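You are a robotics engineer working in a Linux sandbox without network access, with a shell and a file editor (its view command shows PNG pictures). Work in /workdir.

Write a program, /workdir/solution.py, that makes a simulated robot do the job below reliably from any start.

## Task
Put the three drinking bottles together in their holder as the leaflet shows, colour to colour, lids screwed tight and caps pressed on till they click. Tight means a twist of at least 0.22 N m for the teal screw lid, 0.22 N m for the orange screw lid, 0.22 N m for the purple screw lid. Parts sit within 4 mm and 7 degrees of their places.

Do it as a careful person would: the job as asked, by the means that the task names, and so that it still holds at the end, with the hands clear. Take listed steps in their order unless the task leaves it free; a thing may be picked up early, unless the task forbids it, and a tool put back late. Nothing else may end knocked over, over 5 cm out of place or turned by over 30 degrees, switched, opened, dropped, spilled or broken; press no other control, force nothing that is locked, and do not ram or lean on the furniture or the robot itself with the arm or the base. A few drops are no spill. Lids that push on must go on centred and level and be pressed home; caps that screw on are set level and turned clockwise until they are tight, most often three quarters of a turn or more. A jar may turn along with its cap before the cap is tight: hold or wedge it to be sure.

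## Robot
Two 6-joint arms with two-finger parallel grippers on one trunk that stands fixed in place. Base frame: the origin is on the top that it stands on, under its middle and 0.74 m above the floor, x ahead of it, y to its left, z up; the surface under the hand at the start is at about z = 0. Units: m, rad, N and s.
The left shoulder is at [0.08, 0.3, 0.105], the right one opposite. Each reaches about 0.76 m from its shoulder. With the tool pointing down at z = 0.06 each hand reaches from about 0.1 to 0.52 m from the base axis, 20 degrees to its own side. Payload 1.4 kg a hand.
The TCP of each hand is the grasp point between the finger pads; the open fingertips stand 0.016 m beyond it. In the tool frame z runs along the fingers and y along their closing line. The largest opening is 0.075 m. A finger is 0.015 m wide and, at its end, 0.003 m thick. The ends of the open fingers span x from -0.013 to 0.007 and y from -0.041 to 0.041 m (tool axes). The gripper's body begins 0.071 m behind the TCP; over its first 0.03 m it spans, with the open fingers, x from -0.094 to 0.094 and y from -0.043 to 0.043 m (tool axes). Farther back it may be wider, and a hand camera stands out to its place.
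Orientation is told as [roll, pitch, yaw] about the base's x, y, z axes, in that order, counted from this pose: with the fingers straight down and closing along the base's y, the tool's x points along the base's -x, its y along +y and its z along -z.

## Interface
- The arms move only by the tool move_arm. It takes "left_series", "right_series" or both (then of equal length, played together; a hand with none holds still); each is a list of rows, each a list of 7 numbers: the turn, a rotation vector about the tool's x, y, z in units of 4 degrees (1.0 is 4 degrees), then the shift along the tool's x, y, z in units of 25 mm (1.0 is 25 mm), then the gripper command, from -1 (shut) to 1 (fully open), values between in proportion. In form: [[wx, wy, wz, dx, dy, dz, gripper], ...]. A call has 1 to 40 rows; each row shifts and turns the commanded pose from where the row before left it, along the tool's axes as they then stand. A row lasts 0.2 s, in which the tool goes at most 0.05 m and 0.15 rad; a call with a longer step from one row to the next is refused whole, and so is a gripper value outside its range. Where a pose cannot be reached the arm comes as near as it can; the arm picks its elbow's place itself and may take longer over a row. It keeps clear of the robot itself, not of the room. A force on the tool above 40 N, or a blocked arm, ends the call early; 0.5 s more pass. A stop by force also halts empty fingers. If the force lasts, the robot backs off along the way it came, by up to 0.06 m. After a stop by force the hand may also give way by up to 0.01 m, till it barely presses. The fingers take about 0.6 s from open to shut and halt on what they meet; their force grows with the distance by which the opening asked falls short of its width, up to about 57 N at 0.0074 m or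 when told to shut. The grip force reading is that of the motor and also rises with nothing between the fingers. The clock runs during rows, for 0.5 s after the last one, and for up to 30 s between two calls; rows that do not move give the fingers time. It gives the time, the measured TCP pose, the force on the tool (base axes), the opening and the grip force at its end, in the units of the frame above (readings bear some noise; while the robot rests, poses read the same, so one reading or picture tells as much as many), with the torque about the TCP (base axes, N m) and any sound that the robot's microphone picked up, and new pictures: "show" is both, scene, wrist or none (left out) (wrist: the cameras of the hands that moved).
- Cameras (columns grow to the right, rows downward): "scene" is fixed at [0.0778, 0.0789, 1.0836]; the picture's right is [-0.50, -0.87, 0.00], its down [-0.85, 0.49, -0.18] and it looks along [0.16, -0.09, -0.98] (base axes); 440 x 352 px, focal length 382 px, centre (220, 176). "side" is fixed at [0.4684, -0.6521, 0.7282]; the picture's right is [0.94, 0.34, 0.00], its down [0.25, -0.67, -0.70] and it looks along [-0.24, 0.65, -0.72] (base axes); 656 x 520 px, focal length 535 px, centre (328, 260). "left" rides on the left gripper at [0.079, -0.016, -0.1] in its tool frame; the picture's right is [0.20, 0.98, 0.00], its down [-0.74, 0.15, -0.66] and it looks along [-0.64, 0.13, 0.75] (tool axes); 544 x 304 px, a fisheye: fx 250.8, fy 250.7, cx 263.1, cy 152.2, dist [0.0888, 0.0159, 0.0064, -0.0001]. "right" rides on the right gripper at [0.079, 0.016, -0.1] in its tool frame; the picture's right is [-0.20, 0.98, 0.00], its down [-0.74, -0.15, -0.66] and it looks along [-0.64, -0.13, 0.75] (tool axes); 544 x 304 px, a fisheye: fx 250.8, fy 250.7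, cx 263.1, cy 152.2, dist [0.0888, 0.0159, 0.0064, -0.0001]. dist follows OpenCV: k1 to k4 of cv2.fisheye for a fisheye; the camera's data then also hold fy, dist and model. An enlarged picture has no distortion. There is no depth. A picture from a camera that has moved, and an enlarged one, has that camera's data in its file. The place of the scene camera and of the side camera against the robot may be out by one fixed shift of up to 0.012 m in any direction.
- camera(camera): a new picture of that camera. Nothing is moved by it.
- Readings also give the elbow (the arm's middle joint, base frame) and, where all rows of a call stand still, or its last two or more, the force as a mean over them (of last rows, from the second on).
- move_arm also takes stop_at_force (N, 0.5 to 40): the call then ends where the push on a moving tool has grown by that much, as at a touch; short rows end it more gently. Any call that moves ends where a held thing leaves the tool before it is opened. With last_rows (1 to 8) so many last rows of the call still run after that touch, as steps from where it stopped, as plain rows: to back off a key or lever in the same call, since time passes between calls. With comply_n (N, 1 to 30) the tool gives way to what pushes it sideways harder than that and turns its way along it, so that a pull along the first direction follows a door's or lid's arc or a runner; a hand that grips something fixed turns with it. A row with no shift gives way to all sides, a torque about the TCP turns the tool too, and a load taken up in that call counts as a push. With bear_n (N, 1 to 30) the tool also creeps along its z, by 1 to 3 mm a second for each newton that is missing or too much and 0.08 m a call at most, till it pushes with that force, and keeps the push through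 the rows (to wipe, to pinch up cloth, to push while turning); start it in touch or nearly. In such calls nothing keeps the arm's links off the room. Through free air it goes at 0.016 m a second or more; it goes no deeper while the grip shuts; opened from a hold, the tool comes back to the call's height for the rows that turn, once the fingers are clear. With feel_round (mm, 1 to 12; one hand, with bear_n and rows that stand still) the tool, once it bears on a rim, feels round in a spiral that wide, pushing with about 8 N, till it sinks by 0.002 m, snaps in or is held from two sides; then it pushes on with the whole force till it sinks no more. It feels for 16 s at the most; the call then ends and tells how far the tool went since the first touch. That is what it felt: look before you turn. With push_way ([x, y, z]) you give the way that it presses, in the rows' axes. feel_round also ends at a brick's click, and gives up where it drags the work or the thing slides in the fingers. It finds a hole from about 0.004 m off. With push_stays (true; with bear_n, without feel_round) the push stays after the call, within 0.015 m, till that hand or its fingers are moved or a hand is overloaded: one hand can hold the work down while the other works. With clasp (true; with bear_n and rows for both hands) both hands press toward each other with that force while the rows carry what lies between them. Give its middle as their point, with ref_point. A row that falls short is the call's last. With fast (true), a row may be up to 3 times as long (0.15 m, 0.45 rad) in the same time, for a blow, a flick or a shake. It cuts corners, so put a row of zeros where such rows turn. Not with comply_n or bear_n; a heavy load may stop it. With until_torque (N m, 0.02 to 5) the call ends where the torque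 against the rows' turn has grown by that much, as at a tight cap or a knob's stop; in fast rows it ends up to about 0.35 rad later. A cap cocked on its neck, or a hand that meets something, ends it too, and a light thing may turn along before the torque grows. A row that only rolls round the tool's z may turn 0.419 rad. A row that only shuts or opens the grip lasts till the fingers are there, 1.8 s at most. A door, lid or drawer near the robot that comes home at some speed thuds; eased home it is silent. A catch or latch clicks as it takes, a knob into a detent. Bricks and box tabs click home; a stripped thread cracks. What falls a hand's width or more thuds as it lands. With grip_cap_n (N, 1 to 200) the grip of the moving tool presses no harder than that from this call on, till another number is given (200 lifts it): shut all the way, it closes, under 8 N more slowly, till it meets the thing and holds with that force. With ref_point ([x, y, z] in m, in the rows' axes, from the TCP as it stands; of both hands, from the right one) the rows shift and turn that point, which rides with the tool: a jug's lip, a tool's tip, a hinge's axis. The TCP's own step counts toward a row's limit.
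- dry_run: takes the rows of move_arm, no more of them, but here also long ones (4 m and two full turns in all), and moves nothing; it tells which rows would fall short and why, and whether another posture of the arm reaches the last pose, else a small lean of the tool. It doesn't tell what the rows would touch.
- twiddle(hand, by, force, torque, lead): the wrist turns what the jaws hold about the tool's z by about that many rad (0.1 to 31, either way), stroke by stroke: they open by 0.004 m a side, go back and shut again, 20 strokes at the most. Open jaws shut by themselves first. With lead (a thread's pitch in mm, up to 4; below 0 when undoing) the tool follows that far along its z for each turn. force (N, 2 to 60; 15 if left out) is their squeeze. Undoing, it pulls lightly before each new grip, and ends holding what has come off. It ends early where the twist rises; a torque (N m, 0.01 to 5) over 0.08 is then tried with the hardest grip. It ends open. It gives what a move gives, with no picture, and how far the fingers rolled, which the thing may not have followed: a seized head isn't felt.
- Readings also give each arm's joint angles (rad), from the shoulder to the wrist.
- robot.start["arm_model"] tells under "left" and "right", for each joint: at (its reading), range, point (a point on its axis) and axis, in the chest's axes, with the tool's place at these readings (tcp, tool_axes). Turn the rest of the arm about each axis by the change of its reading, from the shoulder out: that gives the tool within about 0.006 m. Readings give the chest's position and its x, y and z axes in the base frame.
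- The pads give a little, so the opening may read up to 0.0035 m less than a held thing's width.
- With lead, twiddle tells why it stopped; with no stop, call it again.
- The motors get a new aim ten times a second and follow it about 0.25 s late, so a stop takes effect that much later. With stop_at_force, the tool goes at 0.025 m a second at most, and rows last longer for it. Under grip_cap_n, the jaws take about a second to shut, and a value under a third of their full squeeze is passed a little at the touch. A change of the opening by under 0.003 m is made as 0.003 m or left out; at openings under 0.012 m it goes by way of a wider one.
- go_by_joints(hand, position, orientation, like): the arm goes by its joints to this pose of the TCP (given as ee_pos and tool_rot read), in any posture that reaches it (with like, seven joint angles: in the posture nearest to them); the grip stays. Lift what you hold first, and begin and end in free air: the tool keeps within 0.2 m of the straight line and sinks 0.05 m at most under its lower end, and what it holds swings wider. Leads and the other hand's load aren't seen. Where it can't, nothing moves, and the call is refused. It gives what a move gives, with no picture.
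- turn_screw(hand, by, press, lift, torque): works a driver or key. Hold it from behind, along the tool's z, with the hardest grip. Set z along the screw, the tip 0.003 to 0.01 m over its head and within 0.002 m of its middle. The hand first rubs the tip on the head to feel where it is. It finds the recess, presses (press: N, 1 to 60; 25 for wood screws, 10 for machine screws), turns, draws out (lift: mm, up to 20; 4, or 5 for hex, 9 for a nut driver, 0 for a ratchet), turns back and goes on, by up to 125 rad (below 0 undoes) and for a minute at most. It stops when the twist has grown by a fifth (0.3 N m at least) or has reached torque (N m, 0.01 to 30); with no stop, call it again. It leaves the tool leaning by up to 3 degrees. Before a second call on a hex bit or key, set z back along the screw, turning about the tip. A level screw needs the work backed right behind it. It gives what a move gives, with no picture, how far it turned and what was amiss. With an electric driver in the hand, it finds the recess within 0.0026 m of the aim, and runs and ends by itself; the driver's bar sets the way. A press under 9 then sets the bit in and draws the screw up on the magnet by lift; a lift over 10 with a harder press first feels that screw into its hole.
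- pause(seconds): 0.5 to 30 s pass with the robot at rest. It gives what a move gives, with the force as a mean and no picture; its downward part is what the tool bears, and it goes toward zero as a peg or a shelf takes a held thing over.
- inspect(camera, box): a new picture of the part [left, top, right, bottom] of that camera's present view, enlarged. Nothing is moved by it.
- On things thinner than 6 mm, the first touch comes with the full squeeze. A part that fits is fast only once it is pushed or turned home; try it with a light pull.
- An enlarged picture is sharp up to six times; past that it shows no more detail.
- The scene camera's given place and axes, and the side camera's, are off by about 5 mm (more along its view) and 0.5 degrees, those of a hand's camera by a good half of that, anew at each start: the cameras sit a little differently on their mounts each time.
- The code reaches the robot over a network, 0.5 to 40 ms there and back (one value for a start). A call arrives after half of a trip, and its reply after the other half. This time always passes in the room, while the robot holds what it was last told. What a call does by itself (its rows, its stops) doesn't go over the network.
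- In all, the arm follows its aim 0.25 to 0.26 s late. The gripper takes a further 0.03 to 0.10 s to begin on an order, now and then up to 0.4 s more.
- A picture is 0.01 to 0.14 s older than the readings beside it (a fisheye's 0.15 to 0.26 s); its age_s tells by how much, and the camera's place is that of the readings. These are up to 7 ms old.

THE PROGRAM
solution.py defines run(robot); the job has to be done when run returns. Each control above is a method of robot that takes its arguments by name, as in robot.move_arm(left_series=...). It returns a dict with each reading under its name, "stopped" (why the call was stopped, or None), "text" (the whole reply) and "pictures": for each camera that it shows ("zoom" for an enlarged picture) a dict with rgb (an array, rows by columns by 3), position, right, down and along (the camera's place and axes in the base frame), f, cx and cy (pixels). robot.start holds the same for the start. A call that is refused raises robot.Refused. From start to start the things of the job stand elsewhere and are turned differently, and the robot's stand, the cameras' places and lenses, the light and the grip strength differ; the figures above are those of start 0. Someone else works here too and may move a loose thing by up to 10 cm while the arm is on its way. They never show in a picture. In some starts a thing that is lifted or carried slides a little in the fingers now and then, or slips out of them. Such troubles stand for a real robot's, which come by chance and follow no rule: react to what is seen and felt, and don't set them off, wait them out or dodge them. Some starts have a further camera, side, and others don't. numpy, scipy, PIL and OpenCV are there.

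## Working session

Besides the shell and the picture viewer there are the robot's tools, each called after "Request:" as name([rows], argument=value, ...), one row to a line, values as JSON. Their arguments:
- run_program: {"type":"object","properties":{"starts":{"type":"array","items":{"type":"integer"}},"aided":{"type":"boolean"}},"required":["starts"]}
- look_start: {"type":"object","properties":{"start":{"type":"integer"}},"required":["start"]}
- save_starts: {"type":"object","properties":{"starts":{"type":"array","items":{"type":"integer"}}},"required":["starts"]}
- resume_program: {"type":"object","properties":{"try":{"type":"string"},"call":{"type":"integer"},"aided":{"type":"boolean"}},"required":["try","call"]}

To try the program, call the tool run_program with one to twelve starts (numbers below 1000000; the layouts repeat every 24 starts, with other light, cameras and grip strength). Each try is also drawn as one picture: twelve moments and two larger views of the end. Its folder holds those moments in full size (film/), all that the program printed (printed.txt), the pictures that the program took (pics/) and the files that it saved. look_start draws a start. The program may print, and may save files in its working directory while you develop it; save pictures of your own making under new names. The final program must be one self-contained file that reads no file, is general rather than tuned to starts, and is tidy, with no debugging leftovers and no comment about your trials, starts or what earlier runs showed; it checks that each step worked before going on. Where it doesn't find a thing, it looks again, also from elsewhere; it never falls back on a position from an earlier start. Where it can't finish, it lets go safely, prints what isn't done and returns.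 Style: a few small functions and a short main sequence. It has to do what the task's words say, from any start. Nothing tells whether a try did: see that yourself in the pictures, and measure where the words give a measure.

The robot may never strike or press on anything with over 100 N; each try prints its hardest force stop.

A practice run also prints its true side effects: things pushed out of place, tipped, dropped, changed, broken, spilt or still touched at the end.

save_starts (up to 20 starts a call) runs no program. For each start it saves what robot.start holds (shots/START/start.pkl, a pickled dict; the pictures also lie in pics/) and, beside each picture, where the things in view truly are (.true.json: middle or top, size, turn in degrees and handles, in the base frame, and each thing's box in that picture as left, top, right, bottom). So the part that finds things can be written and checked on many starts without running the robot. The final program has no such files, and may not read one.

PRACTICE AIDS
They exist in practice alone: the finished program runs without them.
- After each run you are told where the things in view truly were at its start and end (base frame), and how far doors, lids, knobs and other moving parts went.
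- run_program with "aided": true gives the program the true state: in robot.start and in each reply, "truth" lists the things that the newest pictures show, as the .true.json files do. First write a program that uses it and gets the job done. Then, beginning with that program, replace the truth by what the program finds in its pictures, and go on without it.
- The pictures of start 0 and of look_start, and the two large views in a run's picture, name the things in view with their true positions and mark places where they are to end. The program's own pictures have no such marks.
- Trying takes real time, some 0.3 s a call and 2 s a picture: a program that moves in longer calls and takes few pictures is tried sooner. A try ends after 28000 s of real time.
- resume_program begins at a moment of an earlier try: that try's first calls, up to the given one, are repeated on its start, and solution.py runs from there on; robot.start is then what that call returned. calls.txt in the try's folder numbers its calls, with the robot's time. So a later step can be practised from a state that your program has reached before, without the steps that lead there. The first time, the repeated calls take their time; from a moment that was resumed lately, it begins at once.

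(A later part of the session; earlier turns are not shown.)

Request:
run_program(starts=[0,1,4,7,13,15,19,21], aided=true)

```text
start 0: the program ran to its end; ended at 1127 s after 932 calls; force stops 0; side effects: none; picture: runs/024_start0/film.png
truly, at the start (base frame, m): teal drinking bottle middle [0.395, 0.193, 0.065], turned 21.0 degrees; white fruit basket middle [0.22, 0.459, 0.037], turned -73.0 degrees; white straw middle [0.46, -0.206, 0.083], turned -90.0 degrees; orange drinking bottle middle [0.166, 0.126, 0.029], turned 93.0 degrees; white fruit basket middle [0.242, 0.305, 0.045], turned 57.0 degrees; white straw middle [0.46, -0.282, 0.083], turned -90.0 degrees; purple drinking bottle middle [0.494, 0.091, 0.029], turned 176.0 degrees; white fruit basket middle [0.499, 0.399, 0.045], turned -85.0 degrees; white straw middle [0.46, -0.358, 0.083], turned -90.0 degrees; teal screw lid middle [0.354, -0.354, 0.026], turned 180.0 degrees; teal dust cap middle [0.251, -0.355, 0.026], turned 26.0 degrees; orange screw lid middle [0.364, -0.197, 0.026], turned 145.0 degrees; orange dust cap middle [0.21, -0.2, 0.022], turned -46.0 degrees; purple screw lid middle [0.373, -0.282, 0.026], turned -90.0 degrees; purple dust cap middle [0.172, -0.287, 0.018], turned -92.0 degrees; grey bottle board middle [0.368, 0.298, 0.025], turned -90.0 degrees
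truly, at the end (base frame, m): teal drinking bottle middle [0.35, 0.095, 0.065], turned -171.0 degrees; white fruit basket middle [0.35, 0.094, 0.097], turned 5.0 degrees; orange drinking bottle middle [0.35, 0.009, 0.065], turned 22.0 degrees; white fruit basket middle [0.35, 0.009, 0.097], turned -145.0 degrees; white straw middle [0.35, 0.095, 0.093], turned -20.0 degrees; purple drinking bottle middle [0.35, -0.077, 0.065], turned 9.0 degrees; white fruit basket middle [0.351, -0.077, 0.097], turned 41.0 degrees; white straw middle [0.35, 0.01, 0.093], turned -19.0 degrees; teal screw lid middle [0.35, 0.095, 0.128], turned 46.0 degrees; teal dust cap middle [0.35, 0.095, 0.158], turned 128.0 degrees; orange screw lid middle [0.35, 0.009, 0.128], turned -28.0 degrees; orange dust cap middle [0.35, 0.009, 0.158], turned 3.0 degrees; purple screw lid middle [0.35, -0.077, 0.128], turned 130.0 degrees; purple dust cap middle [0.35, -0.077, 0.158], turned 31.0 degrees; yellow tube plug middle [0.197, -0.662, 0.008], turned -90.0 degrees; yellow tube middle [0.085, -0.702, 0.004]
All three bottles are put together.

start 1: the program ran to its end; ended at 1172 s after 967 calls; force stops 0; side effects: none; picture: runs/024_start1/film.png
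truly, at the start (base frame, m): teal drinking bottle middle [0.59, 0.396, 0.029], turned -97.0 degrees; white fruit basket middle [0.285, 0.609, 0.037], turned -16.0 degrees; white straw middle [0.46, -0.056, 0.083], turned -90.0 degrees; orange drinking bottle middle [0.428, 0.372, 0.065], turned -90.0 degrees; white fruit basket middle [0.189, 0.395, 0.037], turned 34.0 degrees; white straw middle [0.46, -0.132, 0.083], turned -90.0 degrees; purple drinking bottle middle [0.488, 0.559, 0.065], turned -147.0 degrees; white fruit basket middle [0.279, 0.337, 0.045], turned -32.0 degrees; white straw middle [0.46, -0.208, 0.083], turned -90.0 degrees; teal screw lid middle [0.373, -0.208, 0.026], turned -90.0 degrees; teal dust cap middle [0.288, -0.264, 0.022], turned -107.0 degrees; orange screw lid middle [0.405, -0.048, 0.026], turned -84.0 degrees; orange dust cap middle [0.241, -0.137, 0.026], turned 93.0 degrees; purple screw lid middle [0.373, -0.132, 0.026], turned -90.0 degrees; purple dust cap middle [0.255, -0.055, 0.026], turned 139.0 degrees; grey straw board middle [0.368, -0.132, 0.027], turned -90.0 degrees
truly, at the end (base frame, m): teal drinking bottle middle [0.35, 0.245, 0.065], turned 70.0 degrees; white fruit basket middle [0.35, 0.073, 0.097], turned 112.0 degrees; white straw middle [0.35, 0.158, 0.093], turned -48.0 degrees; orange drinking bottle middle [0.349, 0.159, 0.065], turned -4.0 degrees; white fruit basket middle [0.35, 0.159, 0.097], turned 79.0 degrees; white straw middle [0.35, 0.073, 0.093], turned -26.0 degrees; purple drinking bottle middle [0.349, 0.073, 0.065], turned 3.0 degrees; white fruit basket middle [0.351, 0.245, 0.097], turned 167.0 degrees; teal screw lid middle [0.35, 0.245, 0.128], turned 176.0 degrees;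 teal dust cap middle [0.35, 0.245, 0.158], turned -91.0 degrees; orange screw lid middle [0.349, 0.159, 0.128], turned 111.0 degrees; orange dust cap middle [0.349, 0.159, 0.158], turned 141.0 degrees; purple screw lid middle [0.349, 0.073, 0.128], turned 147.0 degrees; purple dust cap middle [0.349, 0.073, 0.158], turned 165.0 degrees; yellow tube middle [0.085, -0.552, 0.004]; yellow tube plug middle [0.197, -0.512, 0.008], turned -90.0 degrees
Trouble: no free way for the right arm.
Trouble: no free way for the right arm.
All three bottles are put together.

start 4: the program crashed; ended at 308 s after 343 calls; force stops 0; side effects: none; picture: runs/024_start4/film.png
truly, at the start (base frame, m): teal drinking bottle middle [0.581, 0.463, 0.029], turned -93.0 degrees; white fruit basket middle [0.173, 0.428, 0.037], turned -155.0 degrees; white straw middle [0.456, -0.107, 0.083], turned -89.0 degrees; orange drinking bottle middle [0.477, 0.291, 0.065], turned -101.0 degrees; white fruit basket middle [0.248, 0.398, 0.045], turned 88.0 degrees; white straw middle [0.457, -0.183, 0.083], turned -89.0 degrees; purple drinking bottle middle [0.398, 0.502, 0.065], turned -95.0 degrees; white fruit basket middle [0.255, 0.214, 0.021], turned 1.0 degrees; white straw middle [0.46, -0.259, 0.083], turned -92.0 degrees; teal screw lid middle [0.358, -0.283, 0.026], turned 164.0 degrees; teal dust cap middle [0.245, -0.26, 0.026], turned -167.0 degrees; orange screw lid middle [0.368, -0.081, 0.026], turned -14.0 degrees; orange dust cap middle [0.214, -0.177, 0.023], turned 117.0 degrees; purple screw lid middle [0.518, -0.224, 0.023], turned 120.0 degrees; purple dust cap middle [0.294, -0.122, 0.026], turned -127.0 degrees; grey straw board middle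 [0.365, -0.184, 0.027], turned -89.0 degrees
truly, at the end (base frame, m): teal drinking bottle middle [0.351, 0.194, 0.065], turned -73.0 degrees; white fruit basket middle [0.351, 0.195, 0.097], turned 111.0 degrees; white straw middle [0.456, -0.107, 0.083], turned -89.0 degrees; orange drinking bottle middle [0.351, 0.108, 0.065], turned -134.0 degrees; white fruit basket middle [0.351, 0.109, 0.097], turned 9.0 degrees; white straw middle [0.457, -0.183, 0.083], turned -89.0 degrees; purple drinking bottle middle [0.35, 0.022, 0.065], turned -174.0 degrees; white fruit basket middle [0.255, 0.214, 0.021], turned 1.0 degrees; white straw middle [0.46, -0.259, 0.083], turned -92.0 degrees; teal screw lid middle [0.358, -0.283, 0.026], turned 164.0 degrees; teal dust cap middle [0.245, -0.26, 0.026], turned -167.0 degrees; orange screw lid middle [0.368, -0.081, 0.026], turned -14.0 degrees; orange dust cap middle [0.214, -0.177, 0.023], turned 117.0 degrees; purple screw lid middle [0.518, -0.224, 0.023], turned 120.0 degrees; purple dust cap middle [0.294, -0.122, 0.026], turned -127.0 degrees; yellow tube plug middle [0.197, -0.562, 0.008], turned -90.0 degrees
Trouble: no basket is to be seen and reached.
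Trouble: no basket is to be seen and reached.
Trouble: no basket is to be seen and reached.
Trouble: no basket is to be seen and reached.
Trouble: no basket is to be seen and reached.
Trouble: no basket is to be seen and reached.
Trouble: no basket is to be seen and reached.
Traceback (most recent call last):
  File "solution.py", line 1652, in attempt
    action(world, *arguments)
    ~~~~~~^^^^^^^^^^^^^^^^^^^
  File "solution.py", line 1646, in advance
    deliver(world, next((arm for arm in world.arms if arm.load), None) or fetch(world, kind, places), places)
                                                                          ~~~~~^^^^^^^^^^^^^^^^^^^^^
  File "solution.py", line 1608, in fetch
    take, part = plan_fetch(world, kind, places)
                 ~~~~~~~~~~^^^^^^^^^^^^^^^^^^^^^
  File "solution.py", line 1602, in plan_fetch
    raise Trouble(f"no {kind} is to be seen and reached")
<run_path>.Trouble: no basket is to be seen and reached

During handling of the above exception, another exception occurred:

Traceback (most recent call last):
  File "solution.py", line 1763, in run
    assemble(world)
    ~~~~~~~~^^^^^^^
  File "solution.py", line 1682, in assemble
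    attempt(world, advance, kind, [place for place in places if place.is_open()])
    ~~~~~~~^^^^^^^^^^^^^^^^^^^^^^^^^^^^^^^^^^^^^^^^^^^^^^^^^^^^^^^^^^^^^^^^^^^^^^
  File "solution.py", line 1656, in attempt
    note("TROUBLE", trouble)
    ~~~~^^^^^^^^^^^^^^^^^^^^
  File "solution.py", line 1699, in note
    if ROBOT.troubles > MAX_TROUBLES: print(*a, file=LOG, flush=True); raise SystemError('too many troubles')
                                                                       ^^^^^^^^^^^^^^^^^^^^^^^^^^^^^^^^^^^^^^
SystemError: too many troubles

start 7: the program crashed; ended at 797 s after 613 calls; force stops 0; side effects: none; picture: runs/024_start7/film.png
truly, at the start (base frame, m): teal drinking bottle middle [0.368, 0.458, 0.065], turned 177.0 degrees; white fruit basket middle [0.265, 0.63, 0.037], turned -90.0 degrees; white straw middle [0.401, 0.007, 0.083], turned -87.0 degrees; orange drinking bottle middle [0.465, 0.3, 0.029], turned -177.0 degrees; white fruit basket middle [0.193, 0.589, 0.045], turned -177.0 degrees; white straw middle [0.405, -0.069, 0.083], turned -87.0 degrees; purple drinking bottle middle [0.357, 0.598, 0.065], turned 103.0 degrees; white fruit basket middle [0.197, 0.296, 0.021], turned -178.0 degrees; white straw middle [0.409, -0.145, 0.083], turned -87.0 degrees; teal screw lid middle [0.467, -0.126, 0.024], turned 15.0 degrees; teal dust cap middle [0.178, -0.212, 0.022], turned -66.0 degrees; orange screw lid middle [0.339, 0.015, 0.026], turned -154.0 degrees; orange dust cap middle [0.229, -0.078, 0.026], turned -87.0 degrees; purple screw lid middle [0.343, -0.079, 0.026], turned 90.0 degrees; purple dust cap middle [0.181, -0.025, 0.026], turned -10.0 degrees; wooden bottle holder middle [0.29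, 0.208, 0.017], turned -90.0 degrees
truly, at the end (base frame, m): teal drinking bottle middle [0.3, 0.293, 0.065], turned 151.0 degrees; white fruit basket middle [0.299, 0.123, 0.097], turned -8.0 degrees; white straw middle [0.406, 0.008, 0.083], turned -87.0 degrees; orange drinking bottle middle [0.3, 0.208, 0.065], turned 84.0 degrees; white fruit basket middle [0.3, 0.209, 0.097], turned -43.0 degrees; white straw middle [0.41, -0.068, 0.083], turned -87.0 degrees; purple drinking bottle middle [0.299, 0.123, 0.065], turned -164.0 degrees; white fruit basket middle [0.301, 0.293, 0.097], turned -110.0 degrees; white straw middle [0.415, -0.144, 0.083], turned -87.0 degrees; teal screw lid middle [0.473, -0.125, 0.024], turned 16.0 degrees; teal dust cap middle [0.179, -0.212, 0.022], turned -72.0 degrees; orange screw lid middle [0.3, 0.208, 0.128], turned 41.0 degrees; orange dust cap middle [0.235, -0.158, 0.026], turned -86.0 degrees; purple screw lid middle [0.299, 0.123, 0.128], turned 148.0 degrees; purple dust cap middle [0.185, -0.025, 0.026], turned -9.0 degrees; yellow tube plug middle [0.147, -0.462, 0.008], turned -90.0 degrees
Trouble: no free way for the right arm.
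Trouble: no free way for the right arm.
Trouble: no free way for the right arm.
Trouble: no free way for the right arm.
Trouble: no free way for the right arm.
Trouble: no free way for the right arm.
Trouble: no free way for the right arm.
Traceback (most recent call last):
  File "solution.py", line 1652, in attempt
    action(world, *arguments)
    ~~~~~~^^^^^^^^^^^^^^^^^^^
  File "solution.py", line 1646, in advance
    deliver(world, next((arm for arm in world.arms if arm.load), None) or fetch(world, kind, places), places)
                                                                          ~~~~~^^^^^^^^^^^^^^^^^^^^^
  File "solution.py", line 1610, in fetch
    pick(world, take.arm, part, take.grip)
    ~~~~^^^^^^^^^^^^^^^^^^^^^^^^^^^^^^^^^^
  File "solution.py", line 1352, in pick
    reach_for(world, arm, part, part, grip)
    ~~~~~~~~~^^^^^^^^^^^^^^^^^^^^^^^^^^^^^^
  File "solution.py", line 1330, in reach_for
    travel(world, arm, arm.joints_for(planned @ grip @ slide(Z, -STAND_OFF)))
    ~~~~~~^^^^^^^^^^^^^^^^^^^^^^^^^^^^^^^^^^^^^^^^^^^^^^^^^^^^^^^^^^^^^^^^^^^
  File "solution.py", line 1009, in travel
    if norm(goal - arm.q) > 0.03 and arm.follow(find_path(world, arm, goal), rest=2):
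                                                ~~~~~~~~~^^^^^^^^^^^^^^^^^^
  File "solution.py", line 1005, in find_path
    raise Trouble(f"no free way for the {arm.name} arm")
<run_path>.Trouble: no free way for the right arm

During handling of the above exception, another exception occurred:

Traceback (most recent call last):
  File "solution.py", line 1763, in run
    assemble(world)
    ~~~~~~~~^^^^^^^
  File "solution.py", line 1682, in assemble
    attempt(world, advance, kind, [place for place in places if place.is_open()])
    ~~~~~~~^^^^^^^^^^^^^^^^^^^^^^^^^^^^^^^^^^^^^^^^^^^^^^^^^^^^^^^^^^^^^^^^^^^^^^
  File "solution.py", line 1656, in attempt
    note("TROUBLE", trouble)
    ~~~~^^^^^^^^^^^^^^^^^^^^
  File "solution.py", line 1699, in note
    if ROBOT.troubles > MAX_TROUBLES: print(*a, file=LOG, flush=True); raise SystemError('too many troubles')
                                                                       ^^^^^^^^^^^^^^^^^^^^^^^^^^^^^^^^^^^^^^
SystemError: too many troubles

start 13: the program crashed; ended at 677 s after 643 calls; force stops 0; side effects: drink basket teal is still touched; picture: runs/024_start13/film.png
truly, at the start (base frame, m): teal drinking bottle middle [0.419, 0.403, 0.065], turned -89.0 degrees; white fruit basket middle [0.234, 0.358, 0.045], turned 118.0 degrees; white straw middle [0.461, -0.111, 0.083], turned -87.0 degrees; orange drinking bottle middle [0.452, 0.291, 0.065], turned 18.0 degrees; white fruit basket middle [0.23, 0.439, 0.045], turned -88.0 degrees; white straw middle [0.465, -0.187, 0.083], turned -87.0 degrees; purple drinking bottle middle [0.584, 0.405, 0.029], turned -98.0 degrees; white fruit basket middle [0.227, 0.266, 0.037], turned 67.0 degrees; white straw middle [0.468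, -0.263, 0.083], turned -87.0 degrees; teal screw lid middle [0.381, -0.267, 0.026], turned -87.0 degrees; teal dust cap middle [0.298, -0.123, 0.026], turned -155.0 degrees; orange screw lid middle [0.397, -0.107, 0.026], turned 26.0 degrees; orange dust cap middle [0.248, -0.281, 0.026], turned -157.0 degrees; purple screw lid middle [0.378, -0.191, 0.026], turned -87.0 degrees; purple dust cap middle [0.156, -0.107, 0.018], turned 174.0 degrees; grey straw board middle [0.373, -0.191, 0.027], turned -87.0 degrees
truly, at the end (base frame, m): teal drinking bottle middle [0.382, 0.19, 0.065], turned -109.0 degrees; white fruit basket middle [0.123, 0.276, 0.022], turned -151.0 degrees; white straw middle [0.462, -0.111, 0.083], turned -87.0 degrees; orange drinking bottle middle [0.351, 0.107, 0.065], turned -23.0 degrees; white fruit basket middle [0.35, 0.021, 0.097], turned 171.0 degrees; white straw middle [0.465, -0.187, 0.083], turned -87.0 degrees; purple drinking bottle middle [0.35, 0.021, 0.065], turned -55.0 degrees; white fruit basket middle [0.35, 0.107, 0.097], turned 49.0 degrees; white straw middle [0.468, -0.263, 0.083], turned -87.0 degrees; teal screw lid middle [0.381, -0.267, 0.026], turned -87.0 degrees; teal dust cap middle [0.298, -0.123, 0.026], turned -155.0 degrees; orange screw lid middle [0.397, -0.107, 0.026], turned 26.0 degrees; orange dust cap middle [0.248, -0.281, 0.026], turned -157.0 degrees; purple screw lid middle [0.378, -0.191, 0.026], turned -87.0 degrees; purple dust cap middle [0.156, -0.107, 0.018], turned 174.0 degrees; yellow tube middle [0.085, -0.602, 0.004]
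Trouble: the basket does not sit at its place.
Trouble: the basket does not sit at its place.
Trouble: the basket does not sit at its place.
Trouble: the basket does not sit at its place.
Trouble: no basket is to be seen and reached.
Trouble: no basket is to be seen and reached.
Trouble: no basket is to be seen and reached.
Traceback (most recent call last):
  File "solution.py", line 1652, in attempt
    action(world, *arguments)
    ~~~~~~^^^^^^^^^^^^^^^^^^^
  File "solution.py", line 1646, in advance
    deliver(world, next((arm for arm in world.arms if arm.load), None) or fetch(world, kind, places), places)
                                                                          ~~~~~^^^^^^^^^^^^^^^^^^^^^
  File "solution.py", line 1608, in fetch
    take, part = plan_fetch(world, kind, places)
                 ~~~~~~~~~~^^^^^^^^^^^^^^^^^^^^^
  File "solution.py", line 1602, in plan_fetch
    raise Trouble(f"no {kind} is to be seen and reached")
<run_path>.Trouble: no basket is to be seen and reached

During handling of the above exception, another exception occurred:

Traceback (most recent call last):
  File "solution.py", line 1763, in run
    assemble(world)
    ~~~~~~~~^^^^^^^
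  File "solution.py", line 1682, in assemble
    attempt(world, advance, kind, [place for place in places if place.is_open()])
    ~~~~~~~^^^^^^^^^^^^^^^^^^^^^^^^^^^^^^^^^^^^^^^^^^^^^^^^^^^^^^^^^^^^^^^^^^^^^^
  File "solution.py", line 1656, in attempt
    note("TROUBLE", trouble)
    ~~~~^^^^^^^^^^^^^^^^^^^^
  File "solution.py", line 1699, in note
    if ROBOT.troubles > MAX_TROUBLES: print(*a, file=LOG, flush=True); raise SystemError('too many troubles')
                                                                       ^^^^^^^^^^^^^^^^^^^^^^^^^^^^^^^^^^^^^^
SystemError: too many troubles

start 15: the program ran to its end; ended at 1334 s after 1141 calls; force stops 1, the hardest at 47 N; side effects: none; picture: runs/024_start15/film.png
truly, at the start (base frame, m): teal drinking bottle middle [0.48, 0.113, 0.065], turned -79.0 degrees; white fruit basket middle [0.294, 0.371, 0.037], turned 97.0 degrees; white straw middle [0.464, -0.289, 0.083], turned -86.0 degrees; orange drinking bottle middle [0.39, 0.102, 0.065], turned 172.0 degrees; white fruit basket middle [0.162, 0.184, 0.037], turned 111.0 degrees; white straw middle [0.469, -0.365, 0.083], turned -86.0 degrees; purple drinking bottle middle [0.452, 0.303, 0.065], turned -2.0 degrees; white fruit basket middle [0.582, 0.215, 0.021], turned -90.0 degrees; white straw middle [0.474, -0.441, 0.083], turned -86.0 degrees; teal screw lid middle [0.388, -0.446, 0.026], turned -86.0 degrees; teal dust cap middle [0.147, -0.319, 0.018], turned 171.0 degrees; orange screw lid middle [0.377, -0.295, 0.026], turned -86.0 degrees; orange dust cap middle [0.29, -0.306, 0.026], turned 153.0 degrees; purple screw lid middle [0.359, -0.378, 0.026], turned 99.0 degrees; purple dust cap middle [0.233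, -0.394, 0.024], turned -3.0 degrees; grey bottle board middle [0.373, 0.21, 0.025], turned -88.0 degrees
truly, at the end (base frame, m): teal drinking bottle middle [0.351, -0.006, 0.065], turned 60.0 degrees; white fruit basket middle [0.351, -0.006, 0.097], turned -132.0 degrees; white straw middle [0.351, -0.007, 0.093], turned -75.0 degrees; orange drinking bottle middle [0.35, -0.092, 0.065], turned 41.0 degrees; white fruit basket middle [0.349, -0.178, 0.097], turned 164.0 degrees; white straw middle [0.35, -0.091, 0.093], turned 8.0 degrees; purple drinking bottle middle [0.349, -0.178, 0.065], turned 72.0 degrees; white fruit basket middle [0.349, -0.092, 0.097], turned 47.0 degrees; white straw middle [0.349, -0.177, 0.093], turned -7.0 degrees; teal screw lid middle [0.351, -0.006, 0.128], turned 171.0 degrees; teal dust cap middle [0.351, -0.006, 0.158], turned -71.0 degrees; orange screw lid middle [0.35, -0.092, 0.128], turned 138.0 degrees; orange dust cap middle [0.35, -0.092, 0.158], turned 162.0 degrees; purple screw lid middle [0.349, -0.178, 0.128], turned -94.0 degrees; purple dust cap middle [0.349, -0.178, 0.158], turned 92.0 degrees; grey straw board middle [0.364, -0.363, 0.027], turned -87.0 degrees
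Trouble: the orange bottle or a thing beside it does not show where it was.
Trouble: the right arm was stopped on its way: stopped in row 17 (right hand): the held thing left the tool; the commanded pose is now the measured one.
Trouble: no free way for the left arm.
Trouble: no free way for the left arm.
Trouble: the right hand does not get to its aim.
Trouble: the right hand does not get to its aim.
All three bottles are put together.

start 19: the program ran to its end; ended at 1264 s after 1027 calls; force stops 0; side effects: none; picture: runs/024_start19/film.png
truly, at the start (base frame, m): teal drinking bottle middle [0.378, 0.398, 0.065], turned -90.0 degrees; white fruit basket middle [0.237, 0.56, 0.037], turned 169.0 degrees; white straw middle [0.41, -0.106, 0.083], turned -90.0 degrees; orange drinking bottle middle [0.336, 0.301, 0.065], turned -106.0 degrees; white fruit basket middle [0.125, 0.42, 0.037], turned 76.0 degrees; white straw middle [0.41, -0.182, 0.083], turned -90.0 degrees; purple drinking bottle middle [0.403, 0.604, 0.029], turned 4.0 degrees; white fruit basket middle [0.52, 0.386, 0.022], turned 51.0 degrees; white straw middle [0.41, -0.258, 0.083], turned -90.0 degrees; teal screw lid middle [0.277, -0.308, 0.024], turned -76.0 degrees; teal dust cap middle [0.217, -0.185, 0.026], turned 153.0 degrees; orange screw lid middle [0.323, -0.106, 0.026], turned -90.0 degrees; orange dust cap middle [0.003, -0.178, 0.018], turned 89.0 degrees; purple screw lid middle [0.323, -0.182, 0.026], turned -90.0 degrees; purple dust cap middle [0.245, -0.121, 0.026], turned -170.0 degrees; grey straw board middle [0.318, -0.182, 0.027], turned -90.0 degrees
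truly, at the end (base frame, m): teal drinking bottle middle [0.3, 0.193, 0.065], turned 86.0 degrees; white fruit basket middle [0.3, 0.193, 0.097], turned -54.0 degrees; orange drinking bottle middle [0.3, 0.107, 0.065], turned 63.0 degrees; white fruit basket middle [0.299, 0.107, 0.097], turned -116.0 degrees; white straw middle [0.3, 0.107, 0.093], turned -49.0 degrees; purple drinking bottle middle [0.299, 0.021, 0.065], turned 119.0 degrees; white fruit basket middle [0.299, 0.022, 0.097], turned -71.0 degrees; teal screw lid middle [0.3, 0.193, 0.128], turned -128.0 degrees; teal dust cap middle [0.3, 0.193, 0.158], turned -159.0 degrees; orange screw lid middle [0.3, 0.107, 0.128], turned 127.0 degrees; orange dust cap middle [0.3, 0.107, 0.158], turned -21.0 degrees; purple screw lid middle [0.299, 0.021, 0.128], turned 126.0 degrees; purple dust cap middle [0.299, 0.021, 0.158], turned -152.0 degrees; yellow tube plug middle [0.147, -0.562, 0.008], turned -90.0 degrees; yellow tube middle [0.035, -0.602, 0.004]; yellow tube plug middle [0.147, -0.642, 0.008], turned -90.0 degrees
Trouble: the orange lid or a thing beside it does not show where it was.
All three bottles are put together.

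start 21: the program ran to its end; ended at 1529 s after 1105 calls; force stops 0; side effects: none; picture: runs/024_start21/film.png
truly, at the start (base frame, m): teal drinking bottle middle [0.438, 0.202, 0.065], turned -88.0 degrees; white fruit basket middle [0.267, 0.37, 0.037], turned -154.0 degrees; white straw middle [0.46, -0.306, 0.083], turned -90.0 degrees; orange drinking bottle middle [0.595, 0.191, 0.029], turned 88.0 degrees; white fruit basket middle [0.261, 0.256, 0.045], turned -135.0 degrees; white straw middle [0.46, -0.382, 0.083], turned -90.0 degrees; purple drinking bottle middle [0.494, 0.304, 0.065], turned 84.0 degrees; white fruit basket middle [0.367, 0.11, 0.045], turned -34.0 degrees; white straw middle [0.46, -0.458, 0.083], turned -90.0 degrees; teal screw lid middle [0.367, -0.504, 0.025], turned 20.0 degrees; teal dust cap middle [0.22, -0.433, 0.024], turned 154.0 degrees; orange screw lid middle [0.373, -0.306, 0.026], turned -90.0 degrees; orange dust cap middle [0.155, -0.468, 0.018], turned 26.0 degrees; purple screw lid middle [0.373, -0.382, 0.026], turned -90.0 degrees; purple dust cap middle [0.294, -0.425, 0.026], turned 103.0 degrees; grey bottle board middle [0.378, 0.199, 0.025], turned -88.0 degrees
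truly, at the end (base frame, m): teal drinking bottle middle [0.35, -0.005, 0.065], turned 13.0 degrees; white fruit basket middle [0.351, -0.092, 0.097], turned 1.0 degrees; white straw middle [0.351, -0.093, 0.093], turned -49.0 degrees; orange drinking bottle middle [0.35, -0.092, 0.065], turned -37.0 degrees; white fruit basket middle [0.349, -0.006, 0.097], turned -15.0 degrees; white straw middle [0.35, -0.005, 0.093], turned -34.0 degrees; purple drinking bottle middle [0.349, -0.178, 0.065], turned -120.0 degrees; white fruit basket middle [0.349, -0.178, 0.097], turned 150.0 degrees; white straw middle [0.349, -0.178, 0.093], turned -49.0 degrees; teal screw lid middle [0.35, -0.005, 0.128], turned -98.0 degrees; teal dust cap middle [0.35, -0.005, 0.158], turned -82.0 degrees; orange screw lid middle [0.35, -0.092, 0.128], turned 131.0 degrees; orange dust cap middle [0.35, -0.092, 0.158], turned 149.0 degrees; purple screw lid middle [0.349, -0.178, 0.128], turned -167.0 degrees; purple dust cap middle [0.349, -0.178, 0.158], turned 152.0 degrees; grey straw board middle [0.368, -0.382, 0.027], turned -90.0 degrees
All three bottles are put together.
```

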